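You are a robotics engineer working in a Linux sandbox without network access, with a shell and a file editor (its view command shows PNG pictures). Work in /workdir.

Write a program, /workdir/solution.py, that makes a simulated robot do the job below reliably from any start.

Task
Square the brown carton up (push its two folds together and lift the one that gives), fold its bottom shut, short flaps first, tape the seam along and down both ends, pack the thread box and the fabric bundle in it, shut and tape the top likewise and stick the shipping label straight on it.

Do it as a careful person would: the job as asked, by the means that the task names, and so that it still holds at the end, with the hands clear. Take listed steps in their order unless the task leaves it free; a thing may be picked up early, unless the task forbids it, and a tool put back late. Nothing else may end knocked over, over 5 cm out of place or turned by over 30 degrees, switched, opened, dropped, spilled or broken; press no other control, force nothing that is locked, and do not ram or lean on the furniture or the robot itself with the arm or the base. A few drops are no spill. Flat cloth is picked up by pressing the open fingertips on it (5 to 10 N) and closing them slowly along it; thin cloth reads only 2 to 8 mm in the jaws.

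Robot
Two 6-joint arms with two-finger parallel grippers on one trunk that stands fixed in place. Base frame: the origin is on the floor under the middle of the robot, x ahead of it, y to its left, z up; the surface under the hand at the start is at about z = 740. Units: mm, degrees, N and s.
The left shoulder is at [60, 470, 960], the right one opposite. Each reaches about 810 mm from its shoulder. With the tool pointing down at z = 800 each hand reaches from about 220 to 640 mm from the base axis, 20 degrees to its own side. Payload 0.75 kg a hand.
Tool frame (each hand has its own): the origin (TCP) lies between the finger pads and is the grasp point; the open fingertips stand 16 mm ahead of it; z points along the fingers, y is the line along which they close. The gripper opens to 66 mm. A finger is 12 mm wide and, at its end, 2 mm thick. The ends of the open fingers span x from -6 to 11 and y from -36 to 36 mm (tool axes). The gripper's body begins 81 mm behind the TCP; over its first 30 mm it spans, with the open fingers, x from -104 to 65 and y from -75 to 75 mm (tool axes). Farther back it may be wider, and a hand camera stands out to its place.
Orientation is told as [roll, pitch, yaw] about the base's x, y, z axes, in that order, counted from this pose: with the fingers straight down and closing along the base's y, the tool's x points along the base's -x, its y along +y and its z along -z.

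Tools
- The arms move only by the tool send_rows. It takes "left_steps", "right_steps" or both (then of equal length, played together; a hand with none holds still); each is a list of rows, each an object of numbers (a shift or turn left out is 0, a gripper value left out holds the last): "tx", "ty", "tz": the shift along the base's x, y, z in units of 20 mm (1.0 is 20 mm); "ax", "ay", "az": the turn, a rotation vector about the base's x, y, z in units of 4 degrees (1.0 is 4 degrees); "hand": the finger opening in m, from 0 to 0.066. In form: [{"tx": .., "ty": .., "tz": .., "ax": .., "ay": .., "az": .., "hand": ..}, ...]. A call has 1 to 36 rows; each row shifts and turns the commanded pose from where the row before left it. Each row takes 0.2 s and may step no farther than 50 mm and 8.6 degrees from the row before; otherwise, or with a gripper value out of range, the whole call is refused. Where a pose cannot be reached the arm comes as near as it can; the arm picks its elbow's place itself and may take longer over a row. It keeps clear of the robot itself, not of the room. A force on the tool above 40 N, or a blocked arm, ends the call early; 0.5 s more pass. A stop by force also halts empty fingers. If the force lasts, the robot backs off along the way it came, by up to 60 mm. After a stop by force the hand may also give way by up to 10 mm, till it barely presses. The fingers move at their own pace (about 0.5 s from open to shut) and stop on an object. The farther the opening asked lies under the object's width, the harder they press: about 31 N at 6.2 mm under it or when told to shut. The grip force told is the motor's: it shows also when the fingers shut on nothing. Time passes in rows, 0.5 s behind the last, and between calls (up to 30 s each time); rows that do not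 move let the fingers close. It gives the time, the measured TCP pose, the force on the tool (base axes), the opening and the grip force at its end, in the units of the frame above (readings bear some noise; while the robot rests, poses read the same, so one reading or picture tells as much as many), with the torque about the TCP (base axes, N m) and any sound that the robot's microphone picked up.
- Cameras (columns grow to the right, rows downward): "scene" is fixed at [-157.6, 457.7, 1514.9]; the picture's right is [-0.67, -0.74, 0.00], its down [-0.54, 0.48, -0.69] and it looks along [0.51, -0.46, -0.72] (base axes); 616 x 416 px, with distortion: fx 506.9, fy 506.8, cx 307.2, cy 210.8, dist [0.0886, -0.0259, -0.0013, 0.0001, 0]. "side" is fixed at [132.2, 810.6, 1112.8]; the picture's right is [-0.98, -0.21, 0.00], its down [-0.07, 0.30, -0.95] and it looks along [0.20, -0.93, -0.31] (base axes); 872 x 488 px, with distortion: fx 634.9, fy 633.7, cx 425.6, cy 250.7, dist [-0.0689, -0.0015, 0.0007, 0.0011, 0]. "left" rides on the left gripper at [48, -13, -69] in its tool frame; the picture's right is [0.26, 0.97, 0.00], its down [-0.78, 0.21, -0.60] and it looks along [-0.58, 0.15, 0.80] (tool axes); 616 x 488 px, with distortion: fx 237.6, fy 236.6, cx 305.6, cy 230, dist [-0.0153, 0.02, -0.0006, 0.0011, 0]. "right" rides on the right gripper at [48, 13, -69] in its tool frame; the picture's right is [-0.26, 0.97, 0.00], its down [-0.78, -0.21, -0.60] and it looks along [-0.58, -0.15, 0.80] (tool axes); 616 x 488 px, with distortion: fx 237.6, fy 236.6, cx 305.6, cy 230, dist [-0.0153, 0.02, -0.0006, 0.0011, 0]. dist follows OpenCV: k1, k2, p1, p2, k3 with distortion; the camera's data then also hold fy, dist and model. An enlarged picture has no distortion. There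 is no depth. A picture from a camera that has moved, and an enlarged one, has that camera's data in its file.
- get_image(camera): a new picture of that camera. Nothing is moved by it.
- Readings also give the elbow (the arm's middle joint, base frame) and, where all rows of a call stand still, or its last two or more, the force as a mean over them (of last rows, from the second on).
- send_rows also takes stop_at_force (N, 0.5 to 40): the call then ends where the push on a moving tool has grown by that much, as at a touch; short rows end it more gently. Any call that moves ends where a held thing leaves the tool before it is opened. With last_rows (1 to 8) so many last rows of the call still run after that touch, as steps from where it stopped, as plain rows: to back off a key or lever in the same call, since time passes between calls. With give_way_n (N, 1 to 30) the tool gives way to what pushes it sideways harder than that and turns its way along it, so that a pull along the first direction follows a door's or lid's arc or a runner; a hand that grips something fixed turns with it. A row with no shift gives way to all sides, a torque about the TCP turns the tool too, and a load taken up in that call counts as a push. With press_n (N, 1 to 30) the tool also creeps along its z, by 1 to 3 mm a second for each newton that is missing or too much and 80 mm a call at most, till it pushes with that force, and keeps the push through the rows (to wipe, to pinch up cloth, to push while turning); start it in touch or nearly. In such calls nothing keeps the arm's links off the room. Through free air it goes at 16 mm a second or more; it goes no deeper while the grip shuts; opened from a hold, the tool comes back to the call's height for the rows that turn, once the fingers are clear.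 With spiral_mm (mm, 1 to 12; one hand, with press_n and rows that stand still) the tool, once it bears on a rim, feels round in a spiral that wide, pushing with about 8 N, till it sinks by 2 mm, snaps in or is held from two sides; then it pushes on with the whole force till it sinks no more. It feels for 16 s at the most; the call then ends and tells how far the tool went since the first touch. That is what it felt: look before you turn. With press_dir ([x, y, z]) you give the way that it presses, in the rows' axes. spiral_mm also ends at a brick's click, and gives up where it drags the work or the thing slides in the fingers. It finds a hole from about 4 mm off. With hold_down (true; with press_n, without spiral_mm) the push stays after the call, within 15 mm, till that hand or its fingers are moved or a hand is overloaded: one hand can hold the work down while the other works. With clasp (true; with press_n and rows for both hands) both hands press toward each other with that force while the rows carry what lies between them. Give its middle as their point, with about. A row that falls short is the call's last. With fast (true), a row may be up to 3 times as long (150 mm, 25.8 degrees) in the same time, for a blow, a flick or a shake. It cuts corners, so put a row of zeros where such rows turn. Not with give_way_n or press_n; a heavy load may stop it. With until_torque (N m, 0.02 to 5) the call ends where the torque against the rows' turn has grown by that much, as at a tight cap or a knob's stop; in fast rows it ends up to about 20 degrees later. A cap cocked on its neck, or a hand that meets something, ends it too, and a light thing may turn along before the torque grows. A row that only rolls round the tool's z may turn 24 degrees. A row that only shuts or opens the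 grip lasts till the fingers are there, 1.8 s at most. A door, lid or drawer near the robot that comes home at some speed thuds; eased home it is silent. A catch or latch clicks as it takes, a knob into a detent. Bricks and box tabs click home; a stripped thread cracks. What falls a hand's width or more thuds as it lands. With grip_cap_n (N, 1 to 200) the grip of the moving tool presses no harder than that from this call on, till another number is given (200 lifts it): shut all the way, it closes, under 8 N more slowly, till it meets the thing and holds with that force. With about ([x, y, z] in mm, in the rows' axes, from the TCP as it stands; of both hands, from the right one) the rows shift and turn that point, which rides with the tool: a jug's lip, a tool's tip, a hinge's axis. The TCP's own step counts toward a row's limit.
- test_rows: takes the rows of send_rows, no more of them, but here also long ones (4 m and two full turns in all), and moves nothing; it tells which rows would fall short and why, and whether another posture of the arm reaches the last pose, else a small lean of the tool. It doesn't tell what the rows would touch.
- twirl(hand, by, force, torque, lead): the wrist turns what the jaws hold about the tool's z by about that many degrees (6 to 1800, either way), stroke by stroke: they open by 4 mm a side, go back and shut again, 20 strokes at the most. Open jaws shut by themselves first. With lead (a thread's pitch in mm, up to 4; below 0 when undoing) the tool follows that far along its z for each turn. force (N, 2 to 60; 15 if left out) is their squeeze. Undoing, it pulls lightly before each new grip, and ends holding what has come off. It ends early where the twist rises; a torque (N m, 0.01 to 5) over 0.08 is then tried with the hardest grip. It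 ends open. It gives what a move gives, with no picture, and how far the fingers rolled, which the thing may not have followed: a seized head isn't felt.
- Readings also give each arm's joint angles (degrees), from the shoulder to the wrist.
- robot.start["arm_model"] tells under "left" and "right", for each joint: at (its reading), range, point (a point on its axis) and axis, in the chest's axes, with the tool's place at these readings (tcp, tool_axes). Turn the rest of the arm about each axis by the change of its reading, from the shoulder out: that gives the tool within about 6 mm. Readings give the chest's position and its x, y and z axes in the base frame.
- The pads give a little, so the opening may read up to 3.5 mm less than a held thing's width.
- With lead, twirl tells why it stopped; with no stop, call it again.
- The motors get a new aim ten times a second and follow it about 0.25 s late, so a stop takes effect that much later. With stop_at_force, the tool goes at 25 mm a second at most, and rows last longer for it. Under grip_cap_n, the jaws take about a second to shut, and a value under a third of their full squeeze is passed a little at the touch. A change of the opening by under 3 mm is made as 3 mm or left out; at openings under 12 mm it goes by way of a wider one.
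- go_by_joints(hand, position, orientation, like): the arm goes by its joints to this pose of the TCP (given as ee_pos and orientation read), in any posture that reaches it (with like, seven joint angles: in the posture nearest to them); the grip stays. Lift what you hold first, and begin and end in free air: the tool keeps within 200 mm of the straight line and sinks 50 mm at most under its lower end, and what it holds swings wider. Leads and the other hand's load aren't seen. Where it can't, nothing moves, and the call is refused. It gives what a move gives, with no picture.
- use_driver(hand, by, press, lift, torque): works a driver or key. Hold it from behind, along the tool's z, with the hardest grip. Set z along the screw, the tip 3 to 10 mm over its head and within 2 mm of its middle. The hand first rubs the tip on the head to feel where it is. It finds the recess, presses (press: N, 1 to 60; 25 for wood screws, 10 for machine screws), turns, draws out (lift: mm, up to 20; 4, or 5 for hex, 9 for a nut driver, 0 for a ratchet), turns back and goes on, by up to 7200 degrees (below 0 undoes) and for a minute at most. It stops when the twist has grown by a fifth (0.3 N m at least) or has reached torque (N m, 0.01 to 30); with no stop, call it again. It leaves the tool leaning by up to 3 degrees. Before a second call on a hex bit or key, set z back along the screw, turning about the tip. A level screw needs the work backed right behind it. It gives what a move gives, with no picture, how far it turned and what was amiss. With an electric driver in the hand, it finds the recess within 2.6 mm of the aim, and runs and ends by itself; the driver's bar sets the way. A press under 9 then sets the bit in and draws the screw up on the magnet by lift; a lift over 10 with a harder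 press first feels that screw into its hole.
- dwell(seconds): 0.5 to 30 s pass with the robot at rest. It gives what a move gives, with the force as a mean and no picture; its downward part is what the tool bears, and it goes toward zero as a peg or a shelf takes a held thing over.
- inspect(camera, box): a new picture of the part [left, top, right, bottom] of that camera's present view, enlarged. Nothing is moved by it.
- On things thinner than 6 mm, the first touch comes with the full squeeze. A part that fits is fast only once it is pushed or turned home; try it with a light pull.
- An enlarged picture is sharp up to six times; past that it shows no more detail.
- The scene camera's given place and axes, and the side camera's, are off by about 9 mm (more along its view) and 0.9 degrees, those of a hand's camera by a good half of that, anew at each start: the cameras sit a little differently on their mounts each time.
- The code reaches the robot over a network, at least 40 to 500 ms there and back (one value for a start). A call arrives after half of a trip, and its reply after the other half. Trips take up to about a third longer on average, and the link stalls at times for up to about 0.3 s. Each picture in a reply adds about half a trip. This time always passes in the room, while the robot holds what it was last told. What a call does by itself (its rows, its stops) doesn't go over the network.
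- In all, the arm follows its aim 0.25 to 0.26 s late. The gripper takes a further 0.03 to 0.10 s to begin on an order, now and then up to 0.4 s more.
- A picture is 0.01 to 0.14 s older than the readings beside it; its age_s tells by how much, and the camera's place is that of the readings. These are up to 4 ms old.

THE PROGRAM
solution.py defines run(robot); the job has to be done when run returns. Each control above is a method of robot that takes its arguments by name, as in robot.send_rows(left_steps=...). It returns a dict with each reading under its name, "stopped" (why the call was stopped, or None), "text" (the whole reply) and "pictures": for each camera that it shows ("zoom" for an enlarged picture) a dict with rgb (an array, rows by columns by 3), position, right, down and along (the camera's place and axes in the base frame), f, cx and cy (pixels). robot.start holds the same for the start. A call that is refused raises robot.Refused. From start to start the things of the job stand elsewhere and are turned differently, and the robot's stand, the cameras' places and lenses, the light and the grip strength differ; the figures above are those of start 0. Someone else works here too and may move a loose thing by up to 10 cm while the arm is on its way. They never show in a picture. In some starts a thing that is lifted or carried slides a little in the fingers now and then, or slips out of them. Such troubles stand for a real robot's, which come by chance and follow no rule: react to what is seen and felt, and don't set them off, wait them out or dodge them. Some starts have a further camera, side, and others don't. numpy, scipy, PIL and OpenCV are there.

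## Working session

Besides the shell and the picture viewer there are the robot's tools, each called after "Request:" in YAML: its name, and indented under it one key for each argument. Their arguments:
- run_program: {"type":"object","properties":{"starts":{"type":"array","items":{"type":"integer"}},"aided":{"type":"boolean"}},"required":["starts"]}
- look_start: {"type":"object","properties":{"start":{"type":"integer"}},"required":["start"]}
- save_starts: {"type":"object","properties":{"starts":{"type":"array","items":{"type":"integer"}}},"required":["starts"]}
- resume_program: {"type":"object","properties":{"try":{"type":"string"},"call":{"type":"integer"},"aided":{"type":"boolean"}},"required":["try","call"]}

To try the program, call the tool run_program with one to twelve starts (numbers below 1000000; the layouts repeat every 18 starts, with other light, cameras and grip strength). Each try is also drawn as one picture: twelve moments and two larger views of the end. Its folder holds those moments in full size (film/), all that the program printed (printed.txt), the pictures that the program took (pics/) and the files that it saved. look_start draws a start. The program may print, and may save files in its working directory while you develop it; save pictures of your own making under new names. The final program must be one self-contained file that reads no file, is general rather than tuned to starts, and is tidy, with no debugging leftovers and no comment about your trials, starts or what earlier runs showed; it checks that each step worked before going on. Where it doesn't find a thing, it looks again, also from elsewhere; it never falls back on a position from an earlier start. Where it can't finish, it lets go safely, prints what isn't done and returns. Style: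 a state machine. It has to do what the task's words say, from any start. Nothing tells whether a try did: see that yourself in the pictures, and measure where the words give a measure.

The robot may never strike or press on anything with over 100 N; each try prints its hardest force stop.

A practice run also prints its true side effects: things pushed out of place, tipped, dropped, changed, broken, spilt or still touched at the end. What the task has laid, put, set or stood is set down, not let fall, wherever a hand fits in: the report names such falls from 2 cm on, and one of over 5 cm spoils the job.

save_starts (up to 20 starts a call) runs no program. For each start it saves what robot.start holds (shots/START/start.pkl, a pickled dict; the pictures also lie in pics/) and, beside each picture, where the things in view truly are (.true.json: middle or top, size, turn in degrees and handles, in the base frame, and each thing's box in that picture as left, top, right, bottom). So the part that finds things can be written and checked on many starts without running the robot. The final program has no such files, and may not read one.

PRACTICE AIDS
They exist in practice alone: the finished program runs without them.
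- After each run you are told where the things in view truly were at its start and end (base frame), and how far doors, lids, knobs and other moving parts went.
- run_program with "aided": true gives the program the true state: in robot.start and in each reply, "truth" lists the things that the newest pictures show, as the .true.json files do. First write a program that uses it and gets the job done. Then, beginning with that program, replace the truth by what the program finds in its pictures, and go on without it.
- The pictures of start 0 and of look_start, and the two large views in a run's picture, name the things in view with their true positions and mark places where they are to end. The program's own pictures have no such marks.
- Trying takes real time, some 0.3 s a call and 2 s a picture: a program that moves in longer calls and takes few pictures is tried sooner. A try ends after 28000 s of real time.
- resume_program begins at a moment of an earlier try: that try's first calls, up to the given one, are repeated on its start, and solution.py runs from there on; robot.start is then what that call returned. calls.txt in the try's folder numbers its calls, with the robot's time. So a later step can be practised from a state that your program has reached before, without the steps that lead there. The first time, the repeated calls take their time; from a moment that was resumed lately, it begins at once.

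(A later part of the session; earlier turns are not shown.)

```bash
cd /workdir; cat src/d_view.py src/e_eyes.py
```

```text
# ---------------------------------------------------------------- fitting faces to pictures

BLUR = 0.7  # pixels by which a thing's colour ends short of its outline


def ramp(values, low, high):
    return np.clip((values - low) / (high - low), 0, 1)


def sample(image, points):
    """The image's values at an array of rows by columns of points."""
    points = points.astype(np.float32)
    return cv2.remap(image, points[..., 0], points[..., 1], cv2.INTER_LINEAR, borderMode=cv2.BORDER_REPLICATE)


def mount_of(hand):
    """Where a hand's camera is meant to sit, in the tool's frame."""
    side = SIDE[hand]
    return Pose((47.8, -13.4 * side, -68.5), axes((-0.577, 0.155 * side, 0.802), x=vec(0.259 * side, 0.966, 0)))


class Calibration:
    """What the pictures have told of each arm's errors, in degrees: six of its joints and three of its camera."""

    def __init__(self):
        blocks = []
        for hand in HANDS:
            q = inverse(hand, Pose((380, 150 * SIDE[hand], 850), DOWN))
            shifts = np.array([forward(hand, q + e[:6]).p - forward(hand, q).p for e in np.eye(9)]) / 5
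            blocks.append(np.linalg.inv(np.diag(vec(1.3, 0.9, 0.8, 2.8, 1.5, 2.6, 0.4, 0.4, 0.4) ** -2) + shifts @ shifts.T))
        self.errors, self.prior = np.zeros(18), block_diag(*blocks)
        self.root = np.linalg.cholesky(self.prior)  # of the errors' covariance
        self.seats = {hand: [] for hand in HANDS}   # the camera's places as the fingertips have shown them

    def of(self, hand, change=0.0):
        return (self.errors + change).reshape(2, 9)[HANDS.index(hand)]

    def mount(self, hand, change=0.0):
        seat = np.median(self.seats[hand], axis=0) if self.seats[hand] else mount_of(hand).p
        return Pose(seat, mount_of(hand).R).turned(self.of(hand, change)[6:], vec(0, 0, TIP))

    def camera(self, hand, read, q):
        """The camera's pose for these readings, and how it sways with what is not known yet."""
        here, *others = [read @ skew(hand, q, self.of(hand, change)[:6]) @ self.mount(hand, change)
                         for change in np.vstack([np.zeros(18), 0.01 * self.root.T])]
        return here, 100 * np.array([np.r_[off.p, turn_of(off.R)] for off in (here.inv() @ other for other in others)]).T

    def learn(self, change, covariance):
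        self.errors = self.errors + self.root @ change
        self.root = np.linalg.cholesky(self.root @ covariance @ self.root.T + 0.003 * self.prior)


class View:
    """A hand camera's picture without its distortion, told apart by colours."""

    def __init__(self, picture, hand, opening, joints, calibration):
        self.f, self.centre = picture["f"], vec(picture["cx"], picture["cy"])
        lens = np.array([[self.f, 0, self.centre[0]], [0, self.f, self.centre[1]], [0, 0, 1]])
        given = lens * [[1, 1, 1], [1, picture.get("fy", self.f) / self.f, 1], [1, 1, 1]]
        rgb = cv2.undistort(np.array(picture["rgb"]), given, np.array(picture.get("dist", np.zeros(5)), float), None, lens)
        self.size = vec(rgb.shape[1], rgb.shape[0])
        read = Pose(picture["position"], axes(picture["along"], x=vec(*picture["right"]))) @ mount_of(hand).inv()
        self.camera, self.sway = calibration.camera(hand, read, joints)
        self.mount, self.play = calibration.mount(hand), np.repeat((2.0, 0.45), 3)
        red, green, blue = np.moveaxis(np.log(cv2.GaussianBlur(rgb.astype(np.float32), (0, 0), 0.7) + 8), 2, 0)
        light, warmth, redness = (red + green + blue) / 3, red - blue, red - green
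        grey = (np.abs(warmth) < 0.3) & (np.abs(redness) < 0.2) & (light > 4.4)
        if grey.mean() > 0.03:
            warmth, redness = warmth - np.median(warmth[grey]), redness - np.median(redness[grey])
        self.shades = np.dstack([light, warmth, redness])
        self.colours = {"brown": ramp(warmth, 0.28, 0.55) * ramp(redness, 0.85, 0.65), "red": ramp(redness, 0.55, 0.85),
                        "teal": ramp(redness, -0.2, -0.45), "white": ramp(light, 4.4, 5.3) * ramp(np.abs(warmth), 0.6, 0.4),
                        "black": ramp(light, 4.55, 4.15) * ramp(np.abs(warmth), 0.6, 0.35)}
        fingers = cv2.dilate(self.paint(self.mount.inv()(finger_faces(opening, 62))), np.ones((9, 9), np.uint8)) > 0
        robot = (fingers | (self.colours["black"] > 0.6)).astype(np.float32)
        self.hidden = {**dict.fromkeys(self.colours, robot), "white": fingers.astype(np.float32), "black": 0 * robot}
        self.rgb = rgb

    def seen_from(self, camera, play=(0.5, 0.3)):
        """The same picture with the camera's pose known but for this play, in mm and degrees."""
        view = copy(self)
        view.camera, view.sway, view.play = camera, 0 * self.sway, np.repeat(play, 3)
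        return view

    def project(self, points):
        """Where points of the camera's frame lie in the picture."""
        return self.centre + self.f * points[..., :2] / np.maximum(points[..., 2:], 4)

    def paint(self, faces):
        mask = np.zeros(self.size[::-1].astype(int), np.uint8)
        for face in self.project(faces):
            cv2.fillConvexPoly(mask, np.round(face * 16).astype(np.int32), 1, shift=4)
        return mask

    def depth(self, faces, points):
        """How far off the nearest of the faces is behind each of these points of the picture."""
        rays = np.column_stack([(points - self.centre) / self.f, np.ones(len(points))])
        normals = np.cross(faces[:, 1] - faces[:, 0], faces[:, 2] - faces[:, 1])
        offsets = np.sum(normals * faces[:, 0], axis=1)
        sides = np.cross(faces, np.roll(faces, -1, axis=1)) * np.sign(offsets)[:, None, None]
        slopes = normals @ rays.T
        inside = (sides @ rays.T >= 0).all(axis=1) & (slopes != 0)
        return np.where(inside, offsets[:, None] / np.where(inside, slopes, 1), np.inf).min(axis=0)

    def edges(self, faces):
        """Points on the visible edges: their shares of the corners, places, normals, and whether they are outline."""
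        corners = faces.reshape(-1, 3)
        index = np.arange(len(corners)).reshape(faces.shape[:2])
        a, b = index.ravel(), np.roll(index, -1, axis=1).ravel()
        length = np.linalg.norm(self.project(corners[a]) - self.project(corners[b]), axis=1)
        counts = np.ceil(np.minimum(length / 7, 60)).astype(int)
        a, b = np.repeat(a, counts), np.repeat(b, counts)
        share = np.concatenate([(np.arange(n) + 0.5) / max(n, 1) for n in counts])[:, None]
        spots = corners[a] + share * (corners[b] - corners[a])
        points = self.project(spots)
        normals = (self.project(spots + 1e-3 * (corners[b] - corners[a])) - points) @ [[0, -1], [1, 0]]
        normals /= np.linalg.norm(normals, axis=1, keepdims=True) + 1e-12
        here, before, behind = self.depth(faces, np.vstack([points, points + 2.5 * normals, points - 2.5 * normals])).reshape(3, -1)
        before, behind = np.isfinite(before), np.isfinite(behind)
        keep = (spots[:, 2] > 25) & (here > spots[:, 2] - 3) & (before | behind) & (np.abs(points - self.size / 2) < self.size / 2 - 9).all(axis=1)
        normals[before] *= -1
        return (a[keep], b[keep], share[keep]), points[keep], normals[keep], (before != behind)[keep]

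    def outline(self, faces):
        """Points on the faces' outline, in the camera's frame, and their normals in the picture."""
        (a, b, share), _, normals, outline = self.edges(faces)
        corners = faces.reshape(-1, 3)
        return (corners[a] + share * (corners[b] - corners[a]))[outline], normals[outline]

    def steps(self, colour, points, normals, outline, reach):
        """How much like an edge the picture is at each pixel along the normals; nan where that can't be seen."""
        spots = points[:, None] + (np.arange(-reach - 2, reach + 3) - BLUR * outline[:, None])[..., None] * normals[:, None]
        like, shades, hidden = (sample(image, spots) for image in (self.colours[colour], self.shades, self.hidden[colour]))

        def drop(v):
            return (v[:, :-4] + 1.5 * v[:, 1:-3] - 1.5 * v[:, 3:-1] - v[:, 4:]) / 2.5

        contrast = np.minimum(np.linalg.norm(drop(shades), axis=2), 0.7)
        steps = np.where(outline[:, None], np.minimum(drop(like) + 0.5 * contrast, 3 * drop(like)),
                         1.5 * (colour != "black") * contrast * np.maximum(like[:, :-4], like[:, 4:]))
        return np.where(hidden[:, :-4] + hidden[:, 2:-2] + hidden[:, 4:] > 0.3, np.nan, steps)

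    def match(self, faces, colour):
        """How well faces in the camera's frame explain the picture: the evidence, and the outline's points found and sought."""
        _, points, normals, outline = self.edges(faces)
        if not len(points):
            return 0.0, 0, 0
        steps = self.steps(colour, points, normals, outline, 1).max(axis=1)
        seen = np.isfinite(steps)
        area = ((2 * self.colours[colour] - 1) * (1 - self.hidden[colour]))[self.paint(faces) > 0].sum()
        return area / 80 + np.sum(np.minimum(steps[seen], 0.7) - 0.14), np.sum(steps[seen & outline] > 0.25), np.sum(seen & outline)


class Fit:
    """A shape with its edges moved onto those in the views, and the cameras as they fit best.

    An edge is looked for within each of the reaches in turn. The more trust, the less the given values change.
    """

    def __init__(self, shape, values, views, reaches=(22, 16, 12, 8, 5, 4, 3), after=None, trust=1.0):
        self.shape, self.views, self.spreads = shape, views, shape.spreads / trust
        count, plays = len(values), block_diag(*(np.diag(view.play) for view in views))
        sways = [np.hstack([view.sway, play]) for view, play in zip(views, np.split(plays, len(views)))]
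        self.change = np.r_[np.zeros(count), after.change[count:] if after else np.zeros(sways[0].shape[1])]
        self.covariance = np.eye(len(self.change))
        for reach in (*reaches, None):
            self.values = values + self.change[:count] * self.spreads
            offs = [sway @ self.change[count:] for sway in sways]
            self.cameras = [view.camera @ Pose(off[:3], turn(off[3:])) for view, off in zip(views, offs)]
            if reach:
                self.improve(sways, reach)
        evidence, self.found, self.sought = self.judge(self.values)
        self.merit = evidence * self.found

    def improve(self, sways, reach):
        count = len(self.values)
        trials = np.array([self.shape.faces(self.values + step * self.spreads) for step in 1e-3 * np.eye(count + 1, count, -1)])
        slopes, misses, weights = [np.zeros((0, len(self.change)))], [[]], [[]]
        for view, camera, sway in zip(self.views, self.cameras, sways):
            local = camera.inv()(trials)
            local = np.vstack([local, [Pose(e[:3], turn(e[3:])).inv()(local[0]) for e in 1e-3 * np.eye(6)]])
            (a, b, share), points, normals, outline = view.edges(local[0])
            if not len(points):
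                continue
            steps = np.nan_to_num(view.steps(self.shape.colour, points, normals, outline, reach + 1))
            inner = steps[:, 1:-1]
            peaks = np.where((inner >= steps[:, :-2]) & (inner >= steps[:, 2:]), inner, 0)
            best = np.argmax(np.minimum(peaks, 0.6) * (1 - 0.6 * np.abs(np.arange(-reach, reach + 1)) / reach), axis=1)
            rows = np.arange(len(best))
            before, peak, behind = (steps[rows, best + i] for i in range(3))
            corners = local.reshape(len(local), -1, 3)
            spots = view.project(corners[1:, a] + share * (corners[1:, b] - corners[1:, a]))
            moved = 1e3 * np.sum((spots - points) * normals, axis=2).T
            slopes.append(np.hstack([moved[:, :count], moved[:, count:] @ sway]))
            misses.append(best - reach + np.clip(0.5 * (before - behind) / np.minimum(before - 2 * peak + behind, -1e-3), -0.5, 0.5))
            weights.append(ramp(peaks[rows, best], 0.1, 0.4) * np.where(outline, 0.12, 0.05 if reach < 10 else 0.01))
        slopes, misses, weights, step = np.vstack(slopes), np.concatenate(misses), np.concatenate(weights), 0 * self.change
        for scale in (reach, reach / 2, reach / 3, reach / 4):
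            weighted = slopes.T * weights / (1 + ((misses - slopes @ step) / scale) ** 2)
            self.covariance = np.linalg.inv(weighted @ slopes + np.eye(len(step)))
            step = self.covariance @ (weighted @ misses - self.change)
        self.change = self.change + step

    def judge(self, values):
        """The evidence for these values in all views, and which share is found of how many points of the outline."""
        faces = self.shape.faces(values)
        evidence, found, sought = np.sum([view.match(camera.inv()(faces), self.shape.colour)
                                          for view, camera in zip(self.views, self.cameras)], axis=0)
        return evidence, found / (sought + 5), sought

    def in_sight(self):
        """Which share of the corners is in the picture and clear of the fingers, in the best view."""
        corners = self.shape.faces(self.values)[:, :4].reshape(1, -1, 3)
        return max(1 - sample(np.pad(view.hidden["white"], 1, constant_values=1), 1 + view.project(camera.inv()(corners))).mean()
                   for view, camera in zip(self.views, self.cameras))

    def refined(self):
        """Tries each of the shape's hinges at all its angles, and fits again."""
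        values = self.values
        for index, angles in self.shape.ranges.items():
            trials = [values] + [np.r_[values[:index], angle, values[index + 1:]] for angle in angles]
            values = max(trials, key=lambda trial: self.judge(trial)[0])
        return max(self, Fit(self.shape, values, self.views, (12, 8, 5, 4, 3), self), key=lambda fit: fit.merit)


def candidates(faces, views, colour, low, high, yaws, count):
    """The likeliest x, y and yaw, within a part of the table, of faces that are given at x, y and yaw 0."""
    middles = faces.mean(axis=1, keepdims=True)
    inner = (middles + 0.75 * (faces[:, ::faces.shape[1] // 4] - middles)).reshape(-1, 3)
    places = np.array([(x, y, 0) for x in np.arange(low[0], high[0], 10) for y in np.arange(low[1], high[1], 10)])
    scores = np.zeros((len(yaws), len(places)))
    for view in views:
        hidden = view.hidden[colour]
        like = np.pad(view.colours[colour] * (1 - hidden) + 0.35 * hidden, 1, constant_values=0.35)
        shifts = (places - places.mean(axis=0)) @ view.camera.R
        for score, yaw in zip(scores, yaws):
            seen_from = view.camera.inv() @ Pose(places.mean(axis=0), rz(yaw))
            spots, normals = view.outline(seen_from(faces))
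            some = slice(None, None, 1 + len(spots) // 40)
            spots, outward = spots[some], np.pad(normals[some], ((0, 0), (0, 1)))
            for sign, points in ((0.4, seen_from(inner)), (0.6, spots - 7 * outward), (-1, spots + 9 * outward)):
                if len(points):
                    score += sign * sample(like, 1 + view.project(shifts[:, None] + points)).mean(axis=1)
    found = []
    for _ in range(count):
        k, i = np.unravel_index(scores.argmax(), scores.shape)
        found.append(vec(*places[i, :2], yaws[k]))
        scores[np.ix_(np.abs(wrap(yaws - yaws[k])) < 25, np.linalg.norm(places - places[i], axis=1) < 40)] = -9
    return found


def vantage(target, azimuth, elevation, distance):
    """The tool pose from which a hand's camera sees the target just over the fingertips."""
    back = rz(azimuth) @ (cos(elevation), 0, sin(elevation))
    R = axes(-back, x=rz(azimuth) @ (sin(elevation), 0, -cos(elevation))) @ ry(17)
    return Pose(target + distance * back - R @ (48, 0, -69), R)
# ---------------------------------------------------------------- looking

MIDDLE = vec(410, -15, 830)  # of the space in front of the robot
CARTON_VANTAGES = ((138, 55, 430), (160, 62, 430), (110, 50, 410), (150, 42, 420))  # azimuth, elevation, distance
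SIDE_VANTAGES = (((410, 330), 175, 470), ((580, 340), 170, 430), ((330, 300), 150, 400), ((500, 200), 140, 420), ((520, 450), 195, 420))


def search(shapes, views, middle, reach):
    """The best fit of any of the shapes within reach of a place on the table."""
    fits = []
    for shape in shapes:
        yaws = np.arange(0, shape.period, 10.0) - 130
        for usual in shape.usual:
            places = candidates(shape.faces(np.r_[0, 0, 0, usual]), views, shape.colour, middle[:2] - reach, middle[:2] + reach,
                                yaws, shape.period // 180 + 1 if usual else 8)
            fits += [Fit(shape, np.r_[place, usual], views) for place in places]
    return max((fit.refined() for fit in sorted(fits, key=lambda fit: -fit.merit)[:3]), key=lambda fit: fit.merit)


class Eyes:
    """Finds things with the hands' cameras, and learns the arms' errors from each find."""

    def __init__(self, robot, arms):
        self.robot, self.arms, self.calibration = robot, arms, Calibration()
        self.seen = {}  # the newest fit of each thing

    def view(self, hand):
        picture = self.robot.get_image(camera=hand)["pictures"][hand]
        opening, seats = self.arms.opening[hand], self.calibration.seats[hand]
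        if opening > WIDE - 2 and len(seats) < 5:
            view = View(picture, hand, opening, self.arms.joints[hand], self.calibration)
            fingers = Held(lambda _: finger_faces(opening), "black", np.zeros(0))
            fits = [Fit(fingers, np.zeros(0), [view.seen_from(mount_of(hand).shifted(shift), (6, 0.01))])
                    for shift in np.vstack([np.zeros(3), 7 * np.eye(3), -7 * np.eye(3)])]
            best = max(fits, key=lambda fit: fit.merit)
            if best.found > 0.6:
                seats.append(best.cameras[0].p)
        return View(picture, hand, opening, self.arms.joints[hand], self.calibration)

    def views_from(self, hands, target, azimuth, elevation, distance):
        self.arms.travel({h: vantage(target, SIDE[h] * azimuth, elevation, distance) for h in hands}, dict.fromkeys(hands, WIDE))
        return [self.view(h) for h in hands]

    def pose(self, name):
        return self.seen[name].shape.pose(self.seen[name].values)

    def accept(self, name, fit):
        """Keeps a fit and what it has shown of the arms."""
        errors = slice(len(fit.values), len(fit.values) + 18)
        self.calibration.learn(fit.change[errors], fit.covariance[errors, errors])
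        for hand in HANDS:
            self.arms.correct(hand, self.calibration.of(hand)[:6])
        self.seen[name] = fit
        if name == "carton":
            place = flat_pose(*fit.values[:3])
            corners = place.inv()(fit.shape.faces(fit.values)).reshape(-1, 3)
            middle = (corners.min(axis=0) + corners.max(axis=0)) * (0.5, 0.5, 0)
            self.arms.obstacle = place @ Pose(middle), corners.max(axis=0) - middle + 2
        return self.pose(name)

    def carton(self, stances, possible, hands):
        """Finds the carton in one of the stances, or else in any possible one, and tells in which."""
        place = self.pose("carton").p if "carton" in self.seen else MIDDLE
        self.arms.obstacle = flat_pose(*place[:2], 0), vec(190, 215, max(TALLEST[stance] for stance in stances))
        for attempt, angles in enumerate(CARTON_VANTAGES):
            views = self.views_from(hands, MIDDLE, *angles)
            known = "carton" in self.seen and not attempt
            fit = search([STANCES[s] for s in (stances if attempt < 2 else possible)], views, place, 140 if known else 230)
            if fit.found > 0.72 - 0.04 * attempt and fit.in_sight() > 0.5:
                self.accept("carton", fit)
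                return next(stance for stance, shape in STANCES.items() if shape is fit.shape)
        raise Trouble("the carton is not to be seen")

    def thing(self, name, hand, closely=True):
        """Finds a thing on a hand's side of the table."""
        shape = THINGS[name]
        places = [(vec(x, SIDE[hand] * y, shape.height), azimuth, distance) for (x, y), azimuth, distance in SIDE_VANTAGES]
        if name in self.seen:
            places.insert(0, (self.pose(name).p, None, 330))
        for attempt in range(8):
            if not places:
                break
            target, azimuth, distance = places.pop(0)
            near = azimuth is None
            if near:
                azimuth = 180 + SIDE[hand] * heading(target - shoulder(hand))
                target = target - rz(SIDE[hand] * (azimuth - 180)) @ (30, 0, 0)
            if ease(hand, vantage(target, SIDE[hand] * azimuth, 60, distance)) > 0:
                fit = search([shape], self.views_from([hand], target, azimuth, 60, distance), target, 150 if near else 300)
                if fit.found > 0.62 and fit.in_sight() > 0.7:
                    pose = self.accept(name, fit)
                    if near or not closely or np.linalg.norm(pose.p - target) < 60:
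                        return pose
                    places.insert(0, (pose.p, None, 330))
                    closely = False
        raise Trouble("the %s is not to be seen" % name)

    def again(self, name, hands):
        """Looks at a thing from where the hands are. Gives its pose, or None if it is not seen near where it was."""
        last, views = self.seen[name], [self.view(h) for h in hands]
        fit = max((Fit(last.shape, last.values, views, reaches, trust=2.5) for reaches in ((12, 8, 5, 4, 3), (34, 24, 16, 10, 6, 4, 3))),
                  key=lambda fit: fit.merit)
        return self.accept(name, fit) if fit.found > 0.55 else None

    def shows_inside(self, name):
        """Whether a thing's colour is seen through the mouth of the carton as it was last found."""
        fit, pixels = self.seen["carton"], 0
        mouth = self.pose("carton")(box_faces((*-HALF, 0), (*HALF, 0))[4:])
        for view, camera in zip(fit.views, fit.cameras):
            pixels += np.sum(view.paint(camera.inv()(mouth)) * (view.colours[THINGS[name].colour] > 0.6))
        return pixels > 60

    def taped_share(self):
        """Which share of the seam is more orange than the flaps beside it, on the carton as it was last found."""
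        fit = self.seen["carton"]
        along, across = np.meshgrid(np.arange(-95, 96, 10.0), (-10, 0, 10, -58, -48, 48, 58))
        points, taped = self.pose("carton")(np.dstack([along, across, np.full_like(along, CARD)])), False
        for view, camera in zip(fit.views, fit.cameras):
            warmth = sample(view.shades, view.project(camera.inv()(points)))[..., 1]
            taped = taped | (np.median(warmth[:3], axis=0) - np.median(warmth[3:], axis=0) > 0.25)
        return taped.mean()

    def stuck_label(self):
        """The label's pose on the carton as it was last found, or None if it is not seen on it."""
        fit, box = self.seen["carton"], self.pose("carton")
        views = [view.seen_from(camera) for view, camera in zip(fit.views, fit.cameras)]
        label = max((Fit(STUCK_LABEL, np.r_[box((x, y, 0))[:2], box.yaw], views) for x in (-25, 0, 25) for y in (0, 30)),
                    key=lambda fit: fit.merit)
        pose = STUCK_LABEL.pose(label.values)
        return pose if label.found > 0.6 and (np.abs(box.inv()(pose.p))[:2] < HALF).all() else None

    def gun_hold(self):
        """The right tool's pose in the frame of the tape gun that it holds."""
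        view = self.view("right")
        view = view.seen_from(view.mount)
        held = Held(lambda v: gun_hold(v[0], (v[1], -18, v[2])).inv()(gun_faces()), "red", vec(2.5, 10, 2.5))
        best = max((Fit(held, vec(GUN_PITCH, along, 0), [view]) for along in (-66, -54)), key=lambda fit: fit.merit)
        if best.found < 0.5:
            raise Trouble("the tape gun does not sit in the hand as it should")
        return gun_hold(best.values[0], (best.values[1], -18, best.values[2]))
```

```bash
cd /workdir; cat src/f_open.py src/g_shut.py
```

```text
# ---------------------------------------------------------------- squaring the carton up

LEFT_FOLD = HALF[0] + 2.0  # the flat carton's edges, in its lying frame
RIGHT_FOLD = -HALF[0] - 2 * HALF[1] - 2.0
# A push opens the carton only if the fingertips' edges meet the folds level with the creases.
SQUEEZES = ((16, 4.2, 17), (17, 3.2, 20), (14, 5.2, 20))  # the left hand's lean, the right one's height, the push


def right_corner(wall):
    """Where the right fold is, in the lying frame, with the short walls raised by this angle."""
    return vec(0, -HALF[0] - 2 * HALF[1] * cos(wall), CARD + 2 * HALF[1] * sin(wall))


def next_when_lying(job):
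    """The state that follows for a carton that lies on a long wall."""
    if job.wall > 8:
        return stand_tube if job.wall > 83 else square_up
    if not job.opening_place:  # the left hand needs room between the carton and the label's feeder
        job.opening_place = flat_pose(np.clip(job.eyes.thing("label", "left", closely=False).p[0] - 112, 372, 430), 22, 0)
    return snap_open if max(job.box.gap(job.opening_place) / vec(17, 7)) < 1 else place_flat


def place_flat(job):
    """Drags the flat carton under both hands' fingertips to where there is room to open it."""
    arms, goal = job.arms, job.opening_place
    middle = Pose((0, -HALF[1], 0))

    def finger(hand, pose, height=0.0, push=0.0):
        spot = (pose @ middle)((0, 115 * SIDE[hand], 9 + height))
        return tool(spot, leaning(vec(-0.5, SIDE[hand], 0), 16, -EX)).pushing(-push * EZ)

    lying = job.approach("carton", lambda: {h: finger(h, job.box, 30) for h in HANDS}, dict.fromkeys(HANDS, 0))
    start, end = lying @ middle, goal @ middle
    way = [Pose(start.toward(end, min(1, 2 * s)).p, start.toward(end, s).R) @ middle.inv() for s in np.linspace(0, 1, 9)]
    job.must(arms.move({h: [finger(h, lying), finger(h, lying, push=5)] for h in HANDS}, step=9), "met something over the carton")
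    job.note("pressed")
    job.must(arms.move({h: [finger(h, pose, push=5) for pose in way] for h in HANDS}, step=12), "could not drag the carton")
    job.note("dragged")
    arms.move({h: [finger(h, goal), finger(h, goal, 40)] for h in HANDS})
    return look_at_carton


def snap_open(job):
    """Pushes the two folds together and lifts the right one, which gives, until the walls rise."""
    arms = job.arms
    lean, hover, hardest = SQUEEZES[job.retries % len(SQUEEZES)]

    def beside(hand, y, angle):
        outward = SIDE[hand] * EY
        return job.box @ tool((0, y + SIDE[hand] * 12 * cos(angle), 26), leaning(outward, angle, outward), (8, 0, TIP))

    lying = job.approach("carton", lambda: {"left": beside("left", LEFT_FOLD + 10, lean), "right": beside("right", RIGHT_FOLD - 8, 17)},
                         dict.fromkeys(HANDS, 0))
    across = lying.R[:, 1]
    arms.shift(dict.fromkeys(HANDS, -20 * EZ), step=8)
    job.must(arms.feel(dict.fromkeys(HANDS, -EZ), 30), "did not feel the table")
    job.note("down")
    right = arms.aim["right"].shifted(hover * EZ)
    arms.move({"left": arms.aim["left"].shifted(4 * EZ - 2 * across), "right": right.shifted(6 * EZ)}, step=8)
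    arms.move({"left": arms.aim["left"].shifted(-3 * EZ - 6 * across), "right": right}, step=4)
    arms.trim("right", EZ, 0.7)
    job.must(arms.feel({"left": -across}, 44, 4), "did not feel the folds")
    job.note("in")
    left = arms.aim["left"].shifted(-EZ)

    def squeeze(stations, **options):
        """Takes the right fold to these angles of the walls with these pushes; the left hand leans out of their way."""
        leans = [np.interp(wall, (35, 62), (0, 24 - lean)) for wall, _ in stations]
        return arms.move({"left": [left.turned(-more * lying.R[:, 0], left((8, 0, TIP))).pushing(-0.7 * push * across - 5 * EZ)
                                   for more, (_, push) in zip(leans, stations)],
                          "right": [right.shifted(lying.R @ (right_corner(wall) - right_corner(0))).pushing(push * across)
                                    for wall, push in stations]}, **options)

    job.must(squeeze(((0, 3), (0, 9), (4.2, 13), (4.2, hardest), (4.5, hardest)), rows=3), "the folds do not give")
    job.note("snap")
    job.must(squeeze(((9, hardest - 2), (16, 11), (25, 8), (35, 7)), step=9), "the folds do not give")
    job.note("35")
    highest = 63 if arms.lead("right") @ across < 6 else 35
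    job.must(squeeze([(wall, 6) for wall in range(35, highest + 1, 4)], step=14), "the walls do not rise")
    job.note("70")
    squeeze([(wall, 2 - (highest - wall) / 12) for wall in range(highest - 11, 7, -11)], step=22)
    arms.shift({"left": 10 * across + 50 * EZ, "right": -15 * across + 60 * EZ})
    return look_at_carton


def square_up(job):
    """Bends the walls far past upright, so that they spring back to square."""
    arms = job.arms
    level = dict.fromkeys(HANDS, 0.0)  # how much higher than seen each hand has felt its support

    def slid(wall):
        """The carton goes to the right as it narrows, which makes room for the left hand."""
        room = np.clip(job.box.p[1] + 80, 0, 2 * HALF[1] * (cos(job.wall) - cos(np.clip(wall, job.wall, max(job.wall, 75)))))
        return job.box @ Pose((0, -room, 0))

    def corner(wall, push=0.0, down=0.0, height=0.0, gap=0.0):
        """The open right hand astride the upper right corner, one fingertip on the top."""
        reach = WIDE / cos(20) if wall < 70 else WIDE * (cos(20) + sin(20) * cos(wall) / sin(wall))
        spot = right_corner(wall) + (0, reach - CARD * sin(wall) - gap, CARD + level["right"] + height)
        return (slid(wall) @ tool(spot, leaning(-EY, 20, -EX), (2, WIDE / 2, TIP))).pushing(job.box.R @ (0, push, -down))

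    def blocking(wall, gap=0.0, height=2.0):
        """The left fingertips at the foot of the left wall, which keep the carton from sliding."""
        lean = np.interp(wall, (40, 88), (15, 44))
        pose = slid(wall) @ tool((0, LEFT_FOLD + 3 + gap, level["left"] + height), leaning(EY, lean, -EX), (2, 0, TIP))
        return pose.pushing(-np.clip(wall / 20, 1, 4) * (gap == 0) * job.box.R[:, 1])

    lying = job.approach("carton", lambda: {"left": blocking(job.wall, 14, 30), "right": corner(job.wall, height=26, gap=20)},
                         {"left": 0})
    first = job.wall
    job.must(arms.move({"left": blocking(first, 12, 6), "right": corner(first, height=9, gap=20)}, step=8),
             "met something beside the carton")
    job.must(arms.feel({"left": -EZ}, 27), "did not feel the table")
    level["left"] = arms.aim["left"].p[2] - blocking(first, 12, 0).p[2]
    arms.move({"left": [blocking(first, 12, 8), blocking(first, 8, 3)]}, step=4)
    job.note("under")
    walls = np.linspace(first, 92, 16)
    job.must(arms.move({"left": [blocking(a) for a in walls], "right": [corner(a, np.interp(a, (20, 60), (1, 3)), 0, 9) for a in walls]},
                       step=12, spin=4), "the walls do not rise")
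    job.note("86")
    job.must(arms.feel({"right": -EZ}, 27), "did not feel the carton's top")
    level["right"] = arms.aim["right"].p[2] - corner(92).p[2]
    job.must(arms.move({"left": blocking(90), "right": corner(97, 4, 17)}, step=4), "the walls do not rise")
    job.note("90")
    job.must(arms.move({"left": [blocking(90, 14, 14), blocking(90, 30, 50), blocking(40, 90, 170).shifted(slid(90).p - slid(40).p)]},
                       step=16), "the left hand is caught")
    job.note("left gone")
    job.must(arms.move({"right": [corner(a, 3, np.interp(a, (100, 135), (17, 10))) for a in range(100, 136, 5)]}, step=8),
             "the walls do not bend")
    job.robot.dwell(seconds=3)
    job.note("135")
    arms.move({"right": [corner(a, height=9, gap=5) for a in range(130, 79, -10)]}, step=14)
    arms.shift({"right": lying.R @ (0, -40, 50)})
    return look_at_carton


def stand_tube(job):
    """Stands the square tube up with its bottom flaps on top."""
    goal = flat_pose(np.clip(job.box.p[0] - 22, 345, 385), 0, 0)
    job.stances = ("lying", "bottom")
    stand_up(job, side_flap_holds(HALF[0], 39, 30, 19), HEIGHT / 2 + FLAP, HALF[1] + CARD, goal)
    return look_at_carton
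# ---------------------------------------------------------------- shutting an end

def work_place(height):
    """Where the standing carton is in easy reach of both hands and of the tape gun."""
    return flat_pose(*((396, -50) if height > TABLE + HEIGHT + FLAP / 2 else (418, -42)), -23, height)


def astray(box, distance, angle):
    """Whether the carton stands farther than that from the work place."""
    return max(box.gap(work_place(box.p[2])) / vec(distance, angle)) > 1


def next_when_standing(job):
    """The state that follows for a standing carton, by how far its upper end is shut."""
    long, short = [job.flaps[h] for h in HANDS], [job.flaps["near"], job.flaps["far"]]
    taped = job.eyes.taped_share() if job.end in job.strip_sounded_right else 0
    if taped > 0.9 and job.strip_sounded_right[job.end]:
        job.sealed.add(job.end)
    if job.end in job.sealed:
        return turn_over if job.end == "bottom" else next_when_sealed(job)
    if taped > 0.25 or min(long) > 38:
        return hold_shut if in_gun_reach(job.box) else slide_carton
    if max(long) > 22:
        return fold_long_flaps
    if job.end not in job.splayed or max(long) > -4 or astray(job.box, 40, 13):
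        return place_carton
    if job.end == "top" and still_to_pack(job):
        return pack
    return fold_long_flaps if min(short) > 62 else fold_short_flaps


def long_flap_pinch(hand, angle):
    """A hand's hold on the upper edge of the long flap on its side."""
    x, tilt = {"left": (-35, 35), "right": (20, 0)}[hand]
    upright = Pose((x, SIDE[hand] * (HALF[1] + CARD / 2), 57), axes((sin(tilt), 0, -cos(tilt)), x=-EX))
    return flap(hand, angle) @ flap(hand, 0).inv() @ upright


def place_carton(job):
    """Carries the open carton to the work place by its long flaps and bends them out of the way."""
    arms = job.arms
    splay = {"left": -10, "right": -14}
    holds = {h: long_flap_pinch(h, min(splay[h], job.flaps[h])) for h in HANDS}

    def astride(hand):
        return job.box @ Pose(long_flap_pinch(hand, job.flaps[hand]).p, holds[hand].R)

    box = job.approach("carton", lambda: {h: astride(h).shifted(65 * EZ) for h in HANDS})
    job.must(arms.move({h: [astride(h), box @ holds[h]] for h in HANDS}, step=10), "met something at the long flaps")
    arms.grip(dict.fromkeys(HANDS, 0), rows=5)
    job.note("pinched")
    job.must(min(arms.opening.values()) > 1, "missed a long flap")
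    goal = work_place(box.p[2])
    way = [box.toward(goal, s).shifted(12 * EZ) for s in np.linspace(0, 1, 8)] + [goal.shifted(-3 * EZ)]
    job.must(arms.move({h: [p @ holds[h] for p in way] for h in HANDS}, step=14, spin=4), "could not carry the carton")
    job.note("carried")

    def bent(share):
        return {h: goal.shifted(-5 * EZ) @ long_flap_pinch(h, splay[h] + share * out) for h, out in (("left", -40), ("right", -56))}

    job.must(arms.move({h: [bent(s)[h] for s in np.linspace(0, 1, 11)] for h in HANDS}), "could not bend the flaps out")
    job.robot.dwell(seconds=1.5)
    job.note("bent")
    arms.move({h: [bent(s)[h] for s in (0.8, 0.6, 0.4, 0.3)] for h in HANDS})
    arms.grip(dict.fromkeys(HANDS, 50))
    arms.shift({h: -50 * arms.at[h].R[:, 2] + 20 * EZ for h in HANDS})
    job.splayed.add(job.end)
    return look_at_carton


def short_flap_push(hand, angle):
    """Shut fingers on the outer face of a short flap: the left hand's on the near one, the right's on the far."""
    back = np.interp(angle, (105, 135), (0.34, 0.12))
    name, across, lean, roll = {"left": ("near", 5, (back, 0.09), 30), "right": ("far", 30, (-0.1, 0.53), -115)}[hand]
    spot = flap(name, angle)((0, CARD, 60)) + across * EY
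    return tool(spot, axes((*lean, -1), x=rz(roll) @ EX), (2, 0, TIP))


def fold_short_flaps(job):
    """Bends both short flaps well past level, so that they stay nearly shut by themselves."""
    arms = job.arms
    first = {"left": job.flaps["near"] - 25, "right": job.flaps["far"] - 25}
    deepest = 138 if job.end == "bottom" else 124
    outside = {h: short_flap_push(h, first[h]) for h in HANDS}
    box = job.approach("carton", lambda: {h: job.box @ outside[h].shifted((0, 40 * SIDE[h], 55)) for h in HANDS}, dict.fromkeys(HANDS, 0))
    job.must(arms.move({h: box @ outside[h] for h in HANDS}, step=14), "met something beside the short flaps")
    arms.move({h: [box @ short_flap_push(h, a) for a in np.linspace(first[h], deepest, 16)] for h in HANDS}, step=11)
    job.robot.dwell(seconds=3)
    job.note("deep")
    arms.move({h: [box @ short_flap_push(h, a) for a in (120, 100, 80, 60)] for h in HANDS}, step=14)
    arms.shift({h: -80 * arms.aim[h].R[:, 2] for h in HANDS})
    return look_at_carton


def right_flap_push(angle, x=45.0):
    """The right hand's shut fingers on the outer face of the right flap."""
    return tool(flap("right", angle)((-x, CARD, 52)), leaning(-EY, 22, -EY))


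def astride_seam(angle=90.0):
    """The open left hand with one fingertip on the left flap; once that is shut, the other is on the right one."""
    return tool(flap("left", angle)((-55, CARD, 60 - angle / 8)), leaning(-EX, 50, EX), (-4, -WIDE / 2, TIP))


def fold_long_flaps(job):
    """The right hand holds the short flaps down until the left flap covers them; then the right flap follows."""
    arms = job.arms
    tilt, covered = (80, 75) if job.end == "bottom" else (61, 63)
    uncovered = job.flaps["left"] < 22

    def between(height, aside=0.0):
        return job.box @ tool((0, 13 - aside, height), leaning(-EY, 22, -EY))

    def edge(angle, back=0.0):
        return job.box @ flap("left", angle) @ Pose((-88 - back, CARD / 2, 52), axes((sin(tilt), 0, -cos(tilt)), x=EZ))

    def outside(height):
        return job.box @ right_flap_push(job.flaps["right"], -25).shifted((0, -50, height))

    box = job.approach("carton", lambda: {"right": between(105, 25) if uncovered else outside(60),
                                          "left": edge(job.flaps["left"], 70).shifted(70 * EZ)})
    first, angles = job.flaps["left"], job.flaps
    job.must(arms.move({"right": between(40) if uncovered else arms.aim["right"], "left": edge(first, 50)}, step=15),
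             "met something over the flaps")
    arms.settle(HANDS)
    job.note("above")
    job.must(arms.move({"right": between(-24) if uncovered else arms.aim["right"], "left": edge(first)}, step=7),
             "could not press the short flaps down")
    arms.grip({"left": 0})
    job.note("down")
    job.must(arms.opening["left"] > 1, "missed the left flap")
    job.must(arms.move({"left": [edge(a).shifted(-5 * EZ) for a in np.linspace(first, 55, 12)]}, step=6), "the left flap jams")
    job.note("B55")
    if uncovered:
        job.must(arms.move({"right": [between(20, 20), between(115, 45)]}), "the right hand is caught")
    arms.move({"left": [edge(a).shifted(-6 * EZ) for a in (60, covered)], "right": [outside(75), outside(60)]},
              step=15, grips={"right": 0})
    job.note("B75")
    job.must(arms.move({"right": outside(0)}, step=15), "met something beside the right flap")
    way = [box @ right_flap_push(a, np.interp(a, (55, 85), (-25, 45))).shifted(-2 * EZ) for a in np.linspace(angles["right"], 85, 14)]
    job.must(arms.move({"right": way + [(box @ right_flap_push(90)).pushing(-8 * EZ)]}, step=12), "the right flap jams")
    job.note("A90")
    arms.grip({"left": 20})
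    arms.move({"left": edge(covered, 48).shifted(14 * EZ)}, step=10)
    job.note("left out")
    above = box @ astride_seam(15).shifted(25 * EZ)
    arms.move({"left": [above.shifted(box.R @ (-80, 0, 5)), above]}, step=15, grips={"left": WIDE})
    arms.settle(["left"])
    job.must(arms.move({"left": [box @ astride_seam(a) for a in range(15, 91, 15)]}, step=8), "the left flap jams")
    return hand_over


def hold_shut(job):
    """Puts both hands back on long flaps that have stayed nearly shut."""
    arms = job.arms
    holds = {"left": astride_seam(), "right": right_flap_push(90)}
    box = job.approach("carton", lambda: {h: (job.box @ holds[h]).shifted(75 * EZ) for h in HANDS}, {"right": 0})
    job.must(arms.move({"left": box @ holds["left"], "right": (box @ holds["right"]).pushing(-8 * EZ)}, step=10),
             "could not press the flaps down")
    return hand_over


def slide_carton(job):
    """Clasps the shut carton between the open hands and slides it to the work place."""
    arms, goal = job.arms, work_place(job.box.p[2])
    holds = {h: easiest(h, [job.box, goal], [tool((0, SIDE[h] * (HALF[1] + CARD), -30), leaning(SIDE[h] * EY, 35, camera * SIDE[h] * EY))
                                             for camera in (-1, 1)]) for h in HANDS}

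    def clasp(hand, box, gap=0.0, push=0.0):
        outward = SIDE[hand] * box.R[:, 1]
        return (box @ holds[hand]).shifted(gap * outward).pushing(-push * outward)

    box = job.approach("carton", lambda: {h: clasp(h, job.box, 25).shifted(80 * EZ) for h in HANDS})
    job.must(arms.move({h: [clasp(h, box, 20), clasp(h, box), clasp(h, box, push=7)] for h in HANDS}, step=10),
             "could not clasp the carton")
    job.must(arms.move({h: [clasp(h, box.toward(goal, s), push=7) for s in np.linspace(0, 1, 9)] for h in HANDS}, step=10, spin=3),
             "could not slide the carton")
    job.note("slid")
    arms.move({h: [clasp(h, goal), clasp(h, goal, 25), clasp(h, goal, 25).shifted(60 * EZ)] for h in HANDS}, step=12)
    return look_at_carton


def hand_over(job):
    """Leaves the left hand holding both long flaps shut, and frees the right one."""
    arms, box = job.arms, job.box
    job.must(arms.move({"left": (box @ astride_seam()).pushing(-17 * EZ)}), "could not hold the carton")
    arms.move({"right": box @ right_flap_push(90).shifted((0, -40, 70))})
    job.note("held")
    job.find_carton(["right"])
    off = job.box.inv()(arms.tip("left")) - astride_seam()((0, 0, TIP))
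    job.must((np.abs(off) < (28, 20, 14)).all(), "the left hand is not astride the shut seam")
    job.must(in_gun_reach(job.box), "the carton is out of the tape gun's reach")
    return take_gun
```

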